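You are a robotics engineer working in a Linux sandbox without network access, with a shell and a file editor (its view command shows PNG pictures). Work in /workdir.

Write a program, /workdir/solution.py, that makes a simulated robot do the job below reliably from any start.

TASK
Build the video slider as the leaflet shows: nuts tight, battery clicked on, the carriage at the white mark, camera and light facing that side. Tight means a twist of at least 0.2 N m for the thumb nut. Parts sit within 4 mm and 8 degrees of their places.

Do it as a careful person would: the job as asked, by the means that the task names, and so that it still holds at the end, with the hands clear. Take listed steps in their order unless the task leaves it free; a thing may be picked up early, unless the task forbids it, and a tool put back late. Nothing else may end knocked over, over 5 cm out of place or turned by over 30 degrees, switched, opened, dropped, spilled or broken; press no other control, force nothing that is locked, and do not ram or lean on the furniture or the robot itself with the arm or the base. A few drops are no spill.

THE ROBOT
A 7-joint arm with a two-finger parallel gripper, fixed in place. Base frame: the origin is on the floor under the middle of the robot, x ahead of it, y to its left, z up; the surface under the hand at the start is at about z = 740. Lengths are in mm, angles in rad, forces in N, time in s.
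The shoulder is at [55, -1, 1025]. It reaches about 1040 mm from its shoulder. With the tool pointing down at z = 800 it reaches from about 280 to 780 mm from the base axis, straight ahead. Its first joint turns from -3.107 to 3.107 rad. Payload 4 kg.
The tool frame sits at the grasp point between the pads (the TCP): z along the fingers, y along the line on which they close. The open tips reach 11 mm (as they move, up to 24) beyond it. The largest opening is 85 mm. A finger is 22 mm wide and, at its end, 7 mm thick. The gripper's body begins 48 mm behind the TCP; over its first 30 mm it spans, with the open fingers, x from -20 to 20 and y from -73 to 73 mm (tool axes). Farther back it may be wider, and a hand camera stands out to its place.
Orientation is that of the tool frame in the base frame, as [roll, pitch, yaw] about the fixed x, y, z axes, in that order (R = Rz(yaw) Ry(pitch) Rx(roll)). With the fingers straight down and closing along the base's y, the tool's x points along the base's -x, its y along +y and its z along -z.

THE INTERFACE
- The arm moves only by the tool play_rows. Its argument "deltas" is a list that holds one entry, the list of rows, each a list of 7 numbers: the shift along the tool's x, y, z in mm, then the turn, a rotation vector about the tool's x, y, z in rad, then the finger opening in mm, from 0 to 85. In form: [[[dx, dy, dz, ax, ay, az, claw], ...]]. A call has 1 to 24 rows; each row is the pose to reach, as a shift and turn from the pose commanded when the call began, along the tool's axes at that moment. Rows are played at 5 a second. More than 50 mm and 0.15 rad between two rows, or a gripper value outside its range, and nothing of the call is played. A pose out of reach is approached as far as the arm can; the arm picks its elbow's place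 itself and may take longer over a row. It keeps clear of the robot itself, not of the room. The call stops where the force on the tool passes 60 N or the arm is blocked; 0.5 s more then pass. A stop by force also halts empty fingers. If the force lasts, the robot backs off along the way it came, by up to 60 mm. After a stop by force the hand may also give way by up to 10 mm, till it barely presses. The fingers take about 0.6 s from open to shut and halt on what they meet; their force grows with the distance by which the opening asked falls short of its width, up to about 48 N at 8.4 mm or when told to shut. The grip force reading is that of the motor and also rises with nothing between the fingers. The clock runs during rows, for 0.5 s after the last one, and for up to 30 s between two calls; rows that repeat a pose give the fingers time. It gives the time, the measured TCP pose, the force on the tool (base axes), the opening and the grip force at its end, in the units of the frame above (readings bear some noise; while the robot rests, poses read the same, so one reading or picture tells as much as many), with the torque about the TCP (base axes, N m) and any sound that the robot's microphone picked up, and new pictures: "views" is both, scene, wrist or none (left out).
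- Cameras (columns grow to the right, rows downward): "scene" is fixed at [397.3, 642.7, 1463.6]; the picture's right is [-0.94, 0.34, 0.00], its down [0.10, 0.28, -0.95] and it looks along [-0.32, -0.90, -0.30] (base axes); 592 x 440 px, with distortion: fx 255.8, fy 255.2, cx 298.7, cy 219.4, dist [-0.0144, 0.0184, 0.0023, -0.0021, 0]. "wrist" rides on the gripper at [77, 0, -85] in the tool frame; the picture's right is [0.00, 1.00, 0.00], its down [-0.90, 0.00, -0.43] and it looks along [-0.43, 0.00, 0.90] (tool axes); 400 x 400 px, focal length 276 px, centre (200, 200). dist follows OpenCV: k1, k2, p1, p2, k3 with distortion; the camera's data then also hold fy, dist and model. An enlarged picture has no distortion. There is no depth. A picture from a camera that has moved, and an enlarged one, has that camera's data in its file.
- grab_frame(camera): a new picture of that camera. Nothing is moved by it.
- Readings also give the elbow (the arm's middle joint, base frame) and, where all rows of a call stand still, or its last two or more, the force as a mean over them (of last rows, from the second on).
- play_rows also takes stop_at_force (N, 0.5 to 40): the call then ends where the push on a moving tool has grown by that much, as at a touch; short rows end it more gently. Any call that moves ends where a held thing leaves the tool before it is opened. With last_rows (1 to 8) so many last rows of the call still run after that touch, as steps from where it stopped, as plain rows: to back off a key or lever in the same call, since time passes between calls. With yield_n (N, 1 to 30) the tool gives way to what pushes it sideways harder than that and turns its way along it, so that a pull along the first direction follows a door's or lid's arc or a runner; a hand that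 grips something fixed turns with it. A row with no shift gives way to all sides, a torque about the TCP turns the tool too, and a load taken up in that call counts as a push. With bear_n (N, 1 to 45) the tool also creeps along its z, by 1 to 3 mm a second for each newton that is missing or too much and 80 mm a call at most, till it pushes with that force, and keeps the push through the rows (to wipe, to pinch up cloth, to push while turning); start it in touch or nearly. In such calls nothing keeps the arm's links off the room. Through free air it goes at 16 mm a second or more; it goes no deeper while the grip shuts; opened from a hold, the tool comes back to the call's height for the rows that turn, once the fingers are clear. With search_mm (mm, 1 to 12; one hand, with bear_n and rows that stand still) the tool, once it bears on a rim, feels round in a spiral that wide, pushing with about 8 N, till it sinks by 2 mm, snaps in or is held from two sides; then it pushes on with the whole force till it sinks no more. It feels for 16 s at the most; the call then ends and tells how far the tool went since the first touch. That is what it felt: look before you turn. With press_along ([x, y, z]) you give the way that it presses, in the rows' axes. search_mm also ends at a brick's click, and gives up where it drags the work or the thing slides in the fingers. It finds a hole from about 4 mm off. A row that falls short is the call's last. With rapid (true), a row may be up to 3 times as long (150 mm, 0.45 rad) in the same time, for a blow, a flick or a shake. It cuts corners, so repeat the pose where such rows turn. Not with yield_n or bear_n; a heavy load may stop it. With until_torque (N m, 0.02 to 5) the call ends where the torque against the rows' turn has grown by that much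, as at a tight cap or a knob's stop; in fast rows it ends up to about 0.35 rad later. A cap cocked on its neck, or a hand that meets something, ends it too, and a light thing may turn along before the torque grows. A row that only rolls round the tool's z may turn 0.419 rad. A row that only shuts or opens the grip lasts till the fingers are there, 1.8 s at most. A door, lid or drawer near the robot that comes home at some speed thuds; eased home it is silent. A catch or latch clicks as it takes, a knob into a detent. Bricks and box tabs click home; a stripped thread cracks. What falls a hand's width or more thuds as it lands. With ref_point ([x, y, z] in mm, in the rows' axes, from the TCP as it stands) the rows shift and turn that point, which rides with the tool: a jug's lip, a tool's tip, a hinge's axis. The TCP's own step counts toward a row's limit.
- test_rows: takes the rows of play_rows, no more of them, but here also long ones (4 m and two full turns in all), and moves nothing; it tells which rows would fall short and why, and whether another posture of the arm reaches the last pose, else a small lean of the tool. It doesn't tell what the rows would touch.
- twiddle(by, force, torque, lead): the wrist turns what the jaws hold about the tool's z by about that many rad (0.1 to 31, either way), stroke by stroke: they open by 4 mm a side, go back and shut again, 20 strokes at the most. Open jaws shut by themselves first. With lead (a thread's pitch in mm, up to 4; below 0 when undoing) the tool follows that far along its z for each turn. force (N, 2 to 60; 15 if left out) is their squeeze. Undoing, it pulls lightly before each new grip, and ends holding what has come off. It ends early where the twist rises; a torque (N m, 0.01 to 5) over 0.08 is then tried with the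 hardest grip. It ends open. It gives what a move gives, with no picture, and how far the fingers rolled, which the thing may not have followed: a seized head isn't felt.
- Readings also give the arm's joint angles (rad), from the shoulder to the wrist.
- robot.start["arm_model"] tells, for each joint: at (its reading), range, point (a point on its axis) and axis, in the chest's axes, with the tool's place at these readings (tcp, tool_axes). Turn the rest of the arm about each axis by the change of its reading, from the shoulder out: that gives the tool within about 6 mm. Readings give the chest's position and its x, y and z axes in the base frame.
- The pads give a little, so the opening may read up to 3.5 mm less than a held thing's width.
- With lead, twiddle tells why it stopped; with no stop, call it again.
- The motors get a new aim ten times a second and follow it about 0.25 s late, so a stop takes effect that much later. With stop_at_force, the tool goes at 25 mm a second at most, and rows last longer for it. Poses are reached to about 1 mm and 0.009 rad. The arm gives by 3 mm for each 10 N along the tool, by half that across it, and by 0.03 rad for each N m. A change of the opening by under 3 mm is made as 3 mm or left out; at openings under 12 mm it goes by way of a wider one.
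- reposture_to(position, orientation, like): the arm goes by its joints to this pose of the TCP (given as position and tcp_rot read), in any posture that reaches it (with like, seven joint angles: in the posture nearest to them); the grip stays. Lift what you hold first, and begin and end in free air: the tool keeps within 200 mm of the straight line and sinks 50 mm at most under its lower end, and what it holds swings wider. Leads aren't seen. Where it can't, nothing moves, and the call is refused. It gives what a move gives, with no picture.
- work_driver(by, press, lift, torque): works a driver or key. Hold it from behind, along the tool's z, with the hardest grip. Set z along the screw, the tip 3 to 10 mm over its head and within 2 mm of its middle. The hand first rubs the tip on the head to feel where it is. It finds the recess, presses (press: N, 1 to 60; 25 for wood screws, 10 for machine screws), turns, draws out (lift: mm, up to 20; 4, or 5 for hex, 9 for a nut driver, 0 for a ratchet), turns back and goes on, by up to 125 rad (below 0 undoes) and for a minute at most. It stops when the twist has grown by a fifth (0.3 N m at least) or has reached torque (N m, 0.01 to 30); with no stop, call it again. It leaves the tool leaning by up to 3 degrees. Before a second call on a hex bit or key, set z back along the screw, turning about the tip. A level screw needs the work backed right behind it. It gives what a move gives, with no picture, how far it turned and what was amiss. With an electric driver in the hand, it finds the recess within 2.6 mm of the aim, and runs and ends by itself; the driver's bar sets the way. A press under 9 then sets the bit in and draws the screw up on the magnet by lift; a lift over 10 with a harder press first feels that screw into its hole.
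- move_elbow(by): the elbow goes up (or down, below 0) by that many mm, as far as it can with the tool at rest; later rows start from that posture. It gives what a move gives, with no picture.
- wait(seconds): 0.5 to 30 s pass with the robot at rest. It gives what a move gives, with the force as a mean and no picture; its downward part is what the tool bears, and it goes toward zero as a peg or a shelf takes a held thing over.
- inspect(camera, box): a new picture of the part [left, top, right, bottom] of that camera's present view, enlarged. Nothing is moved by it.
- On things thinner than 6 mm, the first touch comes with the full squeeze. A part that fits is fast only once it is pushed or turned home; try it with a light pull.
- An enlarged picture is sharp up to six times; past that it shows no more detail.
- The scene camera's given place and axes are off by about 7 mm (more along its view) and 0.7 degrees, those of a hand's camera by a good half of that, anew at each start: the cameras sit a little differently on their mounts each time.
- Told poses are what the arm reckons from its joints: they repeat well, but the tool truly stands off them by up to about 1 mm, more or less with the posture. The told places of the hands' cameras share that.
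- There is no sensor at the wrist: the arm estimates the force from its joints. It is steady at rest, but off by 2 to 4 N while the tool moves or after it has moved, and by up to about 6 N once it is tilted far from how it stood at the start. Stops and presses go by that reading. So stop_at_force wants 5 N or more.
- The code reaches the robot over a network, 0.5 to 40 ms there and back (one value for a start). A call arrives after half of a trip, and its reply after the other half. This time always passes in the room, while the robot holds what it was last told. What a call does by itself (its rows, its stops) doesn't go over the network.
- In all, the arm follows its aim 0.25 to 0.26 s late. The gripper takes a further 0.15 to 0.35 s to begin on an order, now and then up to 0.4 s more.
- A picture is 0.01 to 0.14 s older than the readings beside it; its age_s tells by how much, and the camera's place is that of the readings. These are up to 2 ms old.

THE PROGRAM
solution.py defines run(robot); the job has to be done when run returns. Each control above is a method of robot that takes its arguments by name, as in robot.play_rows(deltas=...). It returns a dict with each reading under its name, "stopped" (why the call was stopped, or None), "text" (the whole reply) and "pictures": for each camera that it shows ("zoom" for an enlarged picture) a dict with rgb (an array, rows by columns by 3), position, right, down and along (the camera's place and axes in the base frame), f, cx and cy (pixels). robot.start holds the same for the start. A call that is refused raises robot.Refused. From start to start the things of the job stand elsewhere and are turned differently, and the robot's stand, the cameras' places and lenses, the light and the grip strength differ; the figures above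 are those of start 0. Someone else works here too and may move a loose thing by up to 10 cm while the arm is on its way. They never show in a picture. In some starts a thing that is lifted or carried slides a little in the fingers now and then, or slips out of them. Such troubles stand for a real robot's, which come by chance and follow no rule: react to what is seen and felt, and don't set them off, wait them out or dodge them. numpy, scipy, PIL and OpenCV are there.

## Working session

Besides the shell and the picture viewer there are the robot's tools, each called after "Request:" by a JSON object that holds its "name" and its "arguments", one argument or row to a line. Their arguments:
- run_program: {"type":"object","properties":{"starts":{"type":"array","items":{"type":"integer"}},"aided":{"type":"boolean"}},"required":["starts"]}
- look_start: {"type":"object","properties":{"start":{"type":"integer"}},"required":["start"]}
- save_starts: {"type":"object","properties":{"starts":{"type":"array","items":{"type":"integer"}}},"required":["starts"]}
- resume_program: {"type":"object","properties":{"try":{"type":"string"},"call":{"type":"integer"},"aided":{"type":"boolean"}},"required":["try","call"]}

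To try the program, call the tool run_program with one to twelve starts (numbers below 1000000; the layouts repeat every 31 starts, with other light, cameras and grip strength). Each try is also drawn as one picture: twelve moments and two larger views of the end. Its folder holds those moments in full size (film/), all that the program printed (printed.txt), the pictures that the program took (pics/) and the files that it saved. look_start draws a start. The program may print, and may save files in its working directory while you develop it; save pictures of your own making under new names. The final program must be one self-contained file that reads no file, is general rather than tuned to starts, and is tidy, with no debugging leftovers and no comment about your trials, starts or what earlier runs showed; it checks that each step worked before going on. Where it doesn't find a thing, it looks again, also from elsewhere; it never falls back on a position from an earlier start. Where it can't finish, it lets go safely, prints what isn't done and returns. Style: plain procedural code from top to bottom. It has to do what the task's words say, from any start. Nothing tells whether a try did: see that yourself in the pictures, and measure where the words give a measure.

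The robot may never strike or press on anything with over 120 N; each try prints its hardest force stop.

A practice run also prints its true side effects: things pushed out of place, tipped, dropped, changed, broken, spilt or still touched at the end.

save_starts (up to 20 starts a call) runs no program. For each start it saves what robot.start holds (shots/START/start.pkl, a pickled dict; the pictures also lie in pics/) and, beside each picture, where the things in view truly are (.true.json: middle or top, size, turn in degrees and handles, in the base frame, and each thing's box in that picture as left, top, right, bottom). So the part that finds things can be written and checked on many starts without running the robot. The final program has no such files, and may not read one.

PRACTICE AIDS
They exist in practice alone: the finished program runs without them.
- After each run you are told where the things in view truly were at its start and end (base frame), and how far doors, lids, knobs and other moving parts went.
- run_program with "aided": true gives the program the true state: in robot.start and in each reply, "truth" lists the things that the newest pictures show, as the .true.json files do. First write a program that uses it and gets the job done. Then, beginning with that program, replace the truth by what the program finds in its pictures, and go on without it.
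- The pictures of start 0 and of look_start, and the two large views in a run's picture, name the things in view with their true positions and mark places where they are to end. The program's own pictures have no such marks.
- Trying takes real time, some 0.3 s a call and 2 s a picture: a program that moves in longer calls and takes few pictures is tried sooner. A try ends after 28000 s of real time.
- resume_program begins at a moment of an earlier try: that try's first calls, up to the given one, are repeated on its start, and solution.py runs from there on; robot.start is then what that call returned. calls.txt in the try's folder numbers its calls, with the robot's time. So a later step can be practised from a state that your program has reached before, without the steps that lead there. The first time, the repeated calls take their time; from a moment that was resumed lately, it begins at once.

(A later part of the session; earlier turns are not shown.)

```bash
cd /workdir && ls && wc -l src/*.py
```

```text
dev
pics
runs
shots
solution.py
src
start0
tmp
   29 src/00_head.py
  189 src/10_geometry.py
  153 src/20_parts.py
  174 src/30_arm.py
  345 src/40_vision.py
  100 src/45_spot.py
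  331 src/50_look.py
  368 src/60_handle.py
  256 src/70_job.py
 1945 total
```

```bash
cd /workdir && cat src/00_head.py src/10_geometry.py src/20_parts.py
```

```text
"""Builds the video slider that the leaflet shows.

Every part has a small model of boxes and drums. The hand camera finds the parts
by fitting the models' edges to its pictures. Each part is then gripped, measured
again in the fingers and over its seat, set in, and looked at once more.
Lengths are in mm, angles in rad, forces in N. Poses are 4x4 matrices.
"""
from functools import lru_cache
from operator import itemgetter
from types import SimpleNamespace

import cv2
import numpy as np
from scipy.spatial.transform import Rotation

TURN = 2 * np.pi
BENCH = 740.0

# Hue ranges in degrees; the other colours are shades of grey.
HUES = {'red': (-22, 11), 'wood': (5, 38), 'orange': (17, 40), 'yellow': (30, 64), 'gold': (30, 66),
        'lime': (62, 105), 'teal': (160, 195), 'blue': (195, 232), 'purple': (250, 295)}
COLOURS = [*HUES, 'grey', 'dark', 'white']

state = SimpleNamespace()


class Trouble(Exception):
    """A step did not work as it should."""


# ---------------------------------------------------------------- poses

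X, Y, Z = np.eye(3)
inv = np.linalg.inv
norm = np.linalg.norm
first = itemgetter(0)


def unit(v):
    return v / np.maximum(norm(v, axis=-1, keepdims=True), 1e-9)


def wrap(angle):
    return (angle + np.pi) % (2 * np.pi) - np.pi


def pose(place=(0, 0, 0), turn=(0, 0, 0)):
    """A 4x4 pose from a place and a rotation vector."""
    T = np.eye(4)
    T[:3, :3] = cv2.Rodrigues(np.array(turn, float))[0]
    T[:3, 3] = place
    return T


def turn_of(T):
    return Rotation.from_matrix(T[:3, :3]).as_rotvec()


def yaw_of(T):
    return np.arctan2(T[1, 0], T[0, 0])


def moved(T, shift=(0, 0, 0), turn=(0, 0, 0)):
    """T shifted, and turned about its own origin, both in base axes."""
    return pose(T[:3, 3] + shift, turn) @ pose(-T[:3, 3]) @ T


def apply(T, points):
    return points @ T[:3, :3].T + T[:3, 3]


def swing(a, b):
    """The shortest turn that takes direction a to direction b."""
    axis = np.cross(a, b)
    return unit(axis) * np.arctan2(norm(axis), a @ b)


def bearing(angle):
    return np.array([np.cos(angle), np.sin(angle), 0.0])


# ---------------------------------------------------------------- shapes
# A shape is convex. It has planes (normal, offset) that bound it, skin points
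# (place, normal) and edge points (place, the two normals that meet there,
# rounding radius, weight of the edge where it is not on the silhouette).

def spaced(low, high, step):
    count = max(1, int((high - low) / step + 0.63))
    return low + (high - low) * (np.arange(count) + 0.5) / count


def box(xs, ys, zs, colour='grey', rounding=0.3, step=2.0):
    """Each extent is a pair of bounds, or a width that is centred on zero."""
    span = np.array([s if np.ndim(s) else (-s / 2, s / 2) for s in (xs, ys, zs)], float)
    span.sort(axis=1)
    axes = np.eye(3)
    planes, edges, skin = [], [], []
    for i, j, k in ((0, 1, 2), (1, 2, 0), (2, 0, 1)):
        for side in (0, 1):
            n = axes[i] * (2 * side - 1)
            face = axes[i] * span[i, side]
            planes.append([*n, n @ face])
            skin += [[*(face + axes[j] * a + axes[k] * b), *n]
                     for a in spaced(*span[j], 2.5 * step) for b in spaced(*span[k], 2.5 * step)]
            for other in (0, 1):
                m = axes[j] * (2 * other - 1)
                corner = face + axes[j] * span[j, other] - rounding * (n + m)
                edges += [[*(corner + axes[k] * a), *n, *m, rounding, 1 / (1 + 8 * rounding ** 2)]
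                          for a in spaced(span[k, 0] + rounding, span[k, 1] - rounding, step)]
    return SimpleNamespace(planes=np.array(planes), edges=np.array(edges), skin=np.array(skin), colour=colour)


def drum(diameter, low, high, colour='grey', axis=2, middle=(0, 0, 0), step=2.0):
    w, u, v = np.roll(np.eye(3), -axis, axis=0)
    middle, r = np.array(middle, float), diameter / 2

    def out(a):
        return np.cos(a) * u + np.sin(a) * v

    planes = [[*w, high + middle @ w], [*-w, -low - middle @ w]]
    planes += [[*out(a), 0.98 * r + middle @ out(a)] for a in spaced(0, TURN, TURN / 16)]
    edges = [[*(middle + h * w), *out(a), *out(a + TURN / 8), r, 0]
             for a in spaced(0, TURN, TURN / 8) for h in spaced(low, high, step)]
    skin = [[*(middle + r * out(a) + h * w), *out(a)] for a in spaced(0, TURN, 5 / r) for h in spaced(low, high, 5)]
    for h, n in ((low, -w), (high, w)):
        edges += [[*(middle + r * out(a) + h * w), *n, *out(a), 0, 1] for a in spaced(0, TURN, min(2 / r, 0.3))]
        skin += [[*(middle + s * out(a) + h * w), *n] for s in spaced(0, r, 5) for a in spaced(0, TURN, 5 / s)]
    return SimpleNamespace(planes=np.array(planes), edges=np.array(edges), skin=np.array(skin), colour=colour)


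def dome(diameter, height, colour):
    """The upper half of a ball whose middle is at that height."""
    def out(a, b):
        return np.cos(b) * bearing(a) + np.sin(b) * Z

    middle, r = height * Z, diameter / 2
    normals = [out(a, b) for a in spaced(0, TURN, 0.6) for b in (0.2, 0.7, 1.2)]
    planes = [[*-Z, -height]] + [[*n, 0.92 * r + n @ middle] for n in normals]
    edges = [[*middle, *out(a, 0), *Z, r, 0] for a in spaced(0, TURN, 2 / r)]
    skin = [[*(middle + r * n), *n] for n in normals]
    return SimpleNamespace(planes=np.array(planes), edges=np.array(edges), skin=np.array(skin), colour=colour)


def rim(shape, normal=Z):
    """Only the outline of one face of a shape: the mouth of a hole, or a print."""
    one, other = (shape.edges[:, i:i + 3] @ normal > 0.99 for i in (3, 6))
    return SimpleNamespace(planes=None, edges=shape.edges[one | other], skin=shape.skin[:0], colour=None)


def unseen(shape):
    """A box that only takes up room."""
    return SimpleNamespace(planes=shape.planes, edges=shape.edges[:0], skin=shape.skin[:0], colour=None)


def corners_of(planes):
    """The corners of a box."""
    return np.array(np.meshgrid(*planes[:, 3].reshape(3, 2) * (-1, 1))).reshape(3, -1).T


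def distance(solids, points):
    """How far the points lie outside all the solids; below zero inside."""
    return np.min([(points @ s[:, :3].T - s[:, 3]).max(axis=-1) for s in solids], axis=0)


def model(*shapes):
    """Shapes joined to one body, without the edges that lie flush or inside."""
    solids = [s.planes for s in shapes if s.planes is not None]
    edges = []
    for shape in shapes:
        e = shape.edges
        others = [s for s in solids if s is not shape.planes]
        if shape.planes is not None and others:
            n, m = e[:, 3:6], e[:, 6:9]
            corner = e[:, :3] + e[:, 9:10] * np.where(e[:, 10:] > 0, n + m, unit(n + m))
            beyond, left, right = (distance(others, corner + 0.3 * (a * n + b * m)) < 0
                                   for a, b in ((1, 1), (1, -1), (-1, 1)))
            e = e[beyond.astype(int) == left.astype(int) + right]
        edges.append(e)
    edges = np.vstack(edges)
    skin = np.vstack([s.skin for s in shapes])
    colours = np.array([COLOURS.index(s.colour) for s in shapes for _ in s.skin])
    bare = distance(solids, skin[:, :3] + 0.5 * skin[:, 3:]) > 0
    cloud = np.vstack([skin[bare, :3], edges[:, :3] + edges[:, 9:10] * unit(edges[:, 3:6] + edges[:, 6:9])])
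    middle = (cloud.min(axis=0) + cloud.max(axis=0)) / 2
    bulk = np.vstack([cloud] + [corners_of(s.planes) for s in shapes if not len(s.edges)])
    low, high = bulk.min(axis=0), bulk.max(axis=0)
    return SimpleNamespace(solids=solids, edges=edges, skin=skin[bare], colours=colours[bare], cloud=cloud, low=low,
                           high=high, middle=middle, radius=norm(bulk - middle, axis=1).max(), templates={})


def hidden(solids, points, eye):
    """Which points have one of the solids between them and the eye."""
    rays = eye - points
    result = np.zeros(len(points), bool)
    for s in solids:
        speed = rays @ s[:, :3].T + 1e-12
        at = (s[:, 3] - 0.05 - points @ s[:, :3].T) / speed
        enter = np.where(speed < 0, at, 0).max(axis=1, initial=0)
        result |= enter < np.where(speed > 0, at, 1).min(axis=1, initial=1)
    return result


def contour(body, eye):
    """The edge points of a body that the eye sees, the directions across them, and their weights."""
    e = body.edges
    sight = eye - e[:, :3]
    a = (sight * e[:, 3:6]).sum(axis=1) - e[:, 9]
    b = (sight * e[:, 6:9]).sum(axis=1) - e[:, 9]
    facing = (a * b < 0) | ((a > 0) & (b > 0) & (e[:, 10] > 0))
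    e, a, b = e[facing], a[facing, None], b[facing, None]
    n, m, rounding, outline = e[:, 3:6], e[:, 6:9], e[:, 9:10], a * b < 0
    normal = unit(np.where(outline, abs(b) * n + abs(a) * m, n + m))
    points = e[:, :3] + rounding * normal
    sideways = np.cross(unit(np.cross(n, m)), unit(points - eye))
    across = np.where(outline, normal, unit(sideways))
    weight = np.where(outline[:, 0], 1.0, e[:, 10]) * norm(sideways, axis=1)
    seen = ~hidden(body.solids, points + 0.6 * rounding * (e[:, 10:] > 0) * unit(n + m), eye)
    return points[seen], across[seen], weight[seen]


# ---------------------------------------------------------------- the parts
# A part's origin is under its middle, with z up as it sits in the slider.
# The base's x runs along the rods, and its white mark is on the -y side.

SIDES = (1, -1)
STUD_X = 159.2
ROD_Y = 18.0
LONG = 150.0  # a body of a greater radius is looked at end by end

# How far a rough pose may be off: three shifts and three turns.
FLAT = (15, 15, 0.5, 0.003, 0.003, 0.3)
LEANING = (15, 15, 1.0, 0.05, 0.05, 0.3)
LOOSE = (15, 15, 4.0, 0.15, 0.15, 0.3)


def spins(count, axis=Z, flip_at=None):
    """The poses in which a part looks the same: turns about an axis, and perhaps end for end."""
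    result = [pose(turn=axis * TURN * k / count) for k in range(count)]
    if flip_at is not None:
        result += [T @ pose(2 * flip_at * axis, np.roll(axis, 1) * np.pi) for T in result]
    return result


def grip(height, across, width, depths, cost=0.0, x=0.0, y=0.0):
    """Two opposite faces to hold about that place, and how far beyond it the finger tips may go."""
    return SimpleNamespace(middle=np.array([x, y, height]), across=across, width=width, depths=depths, cost=cost)


def kind(body, alike, grips=(), count=1, heights=(0.0,), squeeze=9.0, play=FLAT, stiff=False, leans=()):
    """A sort of part. A stiff one is a push fit.

    The heights are those over the bench at which a loose, upright one may be.
    The leans are slanting directions in the part that may point up once it has fallen.
    """
    return SimpleNamespace(body=body, alike=alike, grips=grips, count=count, squeeze=squeeze, play=play, stiff=stiff,
                           stances=[pose(Z * (BENCH + height)) for height in heights], leans=leans)


def grooved(length, slab, ribs, colour):
    """A slab with three ribs, between which the two rods lie."""
    return [box(length, 58.8, slab, colour), box(length, 20, ribs, colour),
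            *(box(length, (26.1 * s, 29.4 * s), ribs, colour) for s in SIDES)]


def pocket(x, length, width, top, y=0.0):
    return rim(box((x - length / 2, x + length / 2), (y - width / 2, y + width / 2), (0, top), rounding=0))


def socket():
    return rim(box(13, 13, (0, 1), rounding=0), -Z)


KINDS = {
    'carriage': kind(
        model(*grooved(190, (6, 25.4), (0, 6), 'blue'), pocket(0, 37, 37, 25.4), pocket(46, 11, 30.8, 25.4),
              *(pocket(80 * s, 12.9, 12.9, 25.4) for s in SIDES), rim(drum(21.3, 0, 25.4, middle=(-48, 0, 0)))),
        spins(1), [grip(14, Y, 58.8, (8, 4, 0))]),
    'base': kind(
        model(box(356, 80, (0, 11.8), 'dark', 0.8, 3), pocket(0, 12.2, 14.4, 12, y=-33.1),
              *(box((172.2 * s, 178 * s), 60, (11.8, 37.6), 'dark', 0.5) for s in SIDES),
              *(drum(6, 11.8, 60.5, middle=(STUD_X * s, 0, 0)) for s in SIDES)),
        spins(1)),
    'leaflet': kind(
        model(box(420, (0, 150), (-2, 0), 'white', 0, 6), unseen(box(420, (0, 297), (-150, -2), step=50)),
              unseen(box(420, (150, 297), (-2, 0), step=50))),
        spins(1), count=0),
    'stand': kind(
        model(box(120, 110, (0, 19.6), 'wood', step=3), pocket(-35.5, 12, 32.3, 19.6, y=-30)), spins(1)),
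    'rod': kind(
        model(drum(15, -151, 151, axis=0, step=18), drum(15, -171, -151, axis=0), drum(15, 151, 171, axis=0)),
        spins(24, X, 0), [grip(0, Y, 15, (5.5, 4, 2.5))], 2, (7.5, 19.3)),
    'rack': kind(
        model(box(188, 12, (0, 6), 'wood', step=4), *(box((94 * s, 106 * s), 84, (0, 12), 'wood', 1) for s in SIDES),
              *(box((94 * s, 106 * s), (y, y + 4), (12, 20), 'wood', 1) for s in SIDES for y in (-36, -16, 12, 32))),
        spins(2), count=0),
    'windscreen': kind(
        model(drum(32, 0, 30.4, 'yellow'), dome(31.6, 29.4, 'yellow'), rim(drum(17, 0, 1), -Z)),
        spins(24), [grip(19, Y, 32, (9, 5, 1))], squeeze=5.0),
    'riser': kind(
        model(box(36, 36, (0, 24), 'gold', 1.5), box(12, 12, (24, 32), 'grey', 0.6)),
        spins(4), [grip(16, Y, 36, (6, 3, 0)), grip(16, Z, 32, (6, 2), 3)], leans=[8 * X - 12 * Z]),
    'drive': kind(
        model(box(10, 30, (0, 52), 'purple', 2)),
        spins(2, flip_at=26), [grip(38, Y, 30, (10, 5, 2, -2, -5)), grip(38, X, 10, (10, 5, 0), 0.1)]),
    'battery': kind(
        model(box(44, 26, (0, 18), 'teal', 2.3)),
        spins(2, flip_at=9), [grip(10, Y, 26, (6, 3, 0)), grip(11, X, 44, (5, 3, 0), 1), grip(9, Z, 18, (6, 0), 2)]),
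    'level': kind(
        model(drum(20, 0.3, 15.8, 'lime'), rim(drum(4.7, 0, 15.8))),
        spins(24), [grip(11, Y, 20, (4, 2, 0.5)), grip(6, Y, 20, (1, 0), 2), grip(8, Z, 15.5, (4, 1), 2)]),
    'clamp': kind(
        model(*grooved(24, (6.4, 15.5), (0, 6.4), 'red'), rim(drum(7.5, 0, 15.5)), rim(drum(7.5, 0, 15.5), -Z)),
        spins(2), [grip(9.5, Y, 58.8, (6, 3, 0.5)), grip(9.5, X, 24, (6, 3, 0.5), 1), grip(5, Y, 58.8, (2, 0.5), 2),
                   *(grip(9.5, X, 24, (3, 0.5), 2.5, y=19 * s) for s in SIDES)], 2),
    'camera': kind(
        model(box(58, 36, (0, 43.6), 'white'), drum(28.5, -30.7, -18, 'dark', 1, (0, 0, 23.7)),
              *(box((22.9 * s, 25.4 * s), 24, (43.6, 47.5), 'white') for s in SIDES), socket()),
        spins(1), [grip(28, X, 58, (14, 8, 2)), grip(23.7, Y, 48.7, (10, 4, -2), 2.5, y=-6.35),
                   grip(21.8, Z, 43.6, (4, -2), 3)], leans=[12.7 * s * X + 14.7 * Y for s in SIDES]),
    'light': kind(
        model(box(46, 26, (0, 43.8)), box(46, (-20.5, -13), (0, 4)), socket(),
              *(box((19.8 * s, 23 * s), (-17.4, -13), (4, 43.8)) for s in SIDES),
              *(box((16.1 * s, 23 * s), (-20.5, -17.4), (4, 43.8)) for s in SIDES)),
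        spins(1), [grip(28, X, 46, (14, 8, 2)), grip(28, Y, 26, (12, 6), 0.6), grip(21.9, Z, 43.8, (4, -2), 3),
                   *(grip(24, Y, 33.5, (9, 5), 3, 19 * s, -3.75) for s in SIDES)]),
    'saddle': kind(
        model(*grooved(24, (0, 12.7), (12.7, 19.5), 'grey'), rim(drum(7.3, 0, 19.5)), rim(drum(7.3, 0, 19.5), -Z)),
        spins(2), [grip(11, Y, 58.8, (7, 4, 1)), grip(8, Y, 58.8, (2,), 2), grip(10, X, 24, (6, 3, 0), 3),
                   *(grip(7, X, 24, (3, 1), 4, y=19 * s) for s in SIDES)], 2),
    'microphone': kind(
        model(box(22, 22, (0, 21.8), 'dark'), drum(16, 21.8, 58.3), rim(drum(13, 0, 59.8)), socket()),
        spins(4), [grip(44, bearing(k * TURN / 24), 16, (14, 8, 2, -4), 0.1 * min(k, 6 - k)) for k in range(6)]),
    'nut': kind(
        model(drum(26.1, 5, 16.2, 'dark'), drum(16, 0, 5, 'dark'), rim(drum(7.8, 0, 16.2))),
        spins(24), [grip(10, Y, 26, (6, 4, 1)), grip(12.5, Y, 26, (4,), 0.7), grip(3, Y, 26, (5.5, 4), 2)], 2,
        leans=[Z - X]),
    'post': kind(
        model(box(12, 12, (0, 70), 'grey', 0.7)),
        spins(4, flip_at=35), [grip(56, Y, 12, (12, 6, 2, -2, -4.5))], 2, (4.7, 0.0), play=LEANING),
    'filter': kind(
        model(box(38.6, 3.2, (0, 56), 'orange', 0.5, 1.2)),
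        spins(2, flip_at=28), [grip(50, Y, 3.2, (7, 4, 2)), grip(28, X, 38.6, (0.5, -7.7, -13.4), 3)],
        heights=(4.6, 0.0), play=LEANING, stiff=True),
}


# ---------------------------------------------------------------- the hand

def tip_of(opening):
    """How far the finger tips reach beyond the TCP."""
    return 24.0 - 55 * (1 - np.sqrt(1 - ((opening / 2 - 5.5) / 57.15) ** 2))


@lru_cache(maxsize=None)
def hand_at(opening):
    """The hand in the tool frame: its pads, its fingers with the pads, and all of it."""
    def pair(xs, inner, outer, zs):
        return [box(xs, (inner * s, outer * s), zs, rounding=0, step=5) for s in SIDES]

    half, tip = opening / 2, tip_of(opening)
    pads = pair(22, half, half + 7.3, (tip - 37, tip))
    links = [*pair(18, half + 7.3, half + 14, (tip - 37, tip - 6)), *pair(39, half, half + 27, (tip - 50, tip - 37)),
             *pair(39, 0.8 * half, min(half + 34, 73), (tip - 60, tip - 50)), box(76, 76, (-70, -62), step=8)]
    palm = [box(40, 124 + opening / 4, (-92, tip - 60), step=8), box(84, 84, (-170, -72), step=12),
            box((35, 105), 46, (-128, -72), step=8), box((30, 80), 98, (-175, -128), step=12),
            box(98, 98, (-365, -170), step=20)]
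    return SimpleNamespace(pads=model(*pads), fingers=model(*pads, *links), rest=model(*links, *palm))


def hand(opening):
    return hand_at(int(round(min(max(opening, 0), 85))))
```

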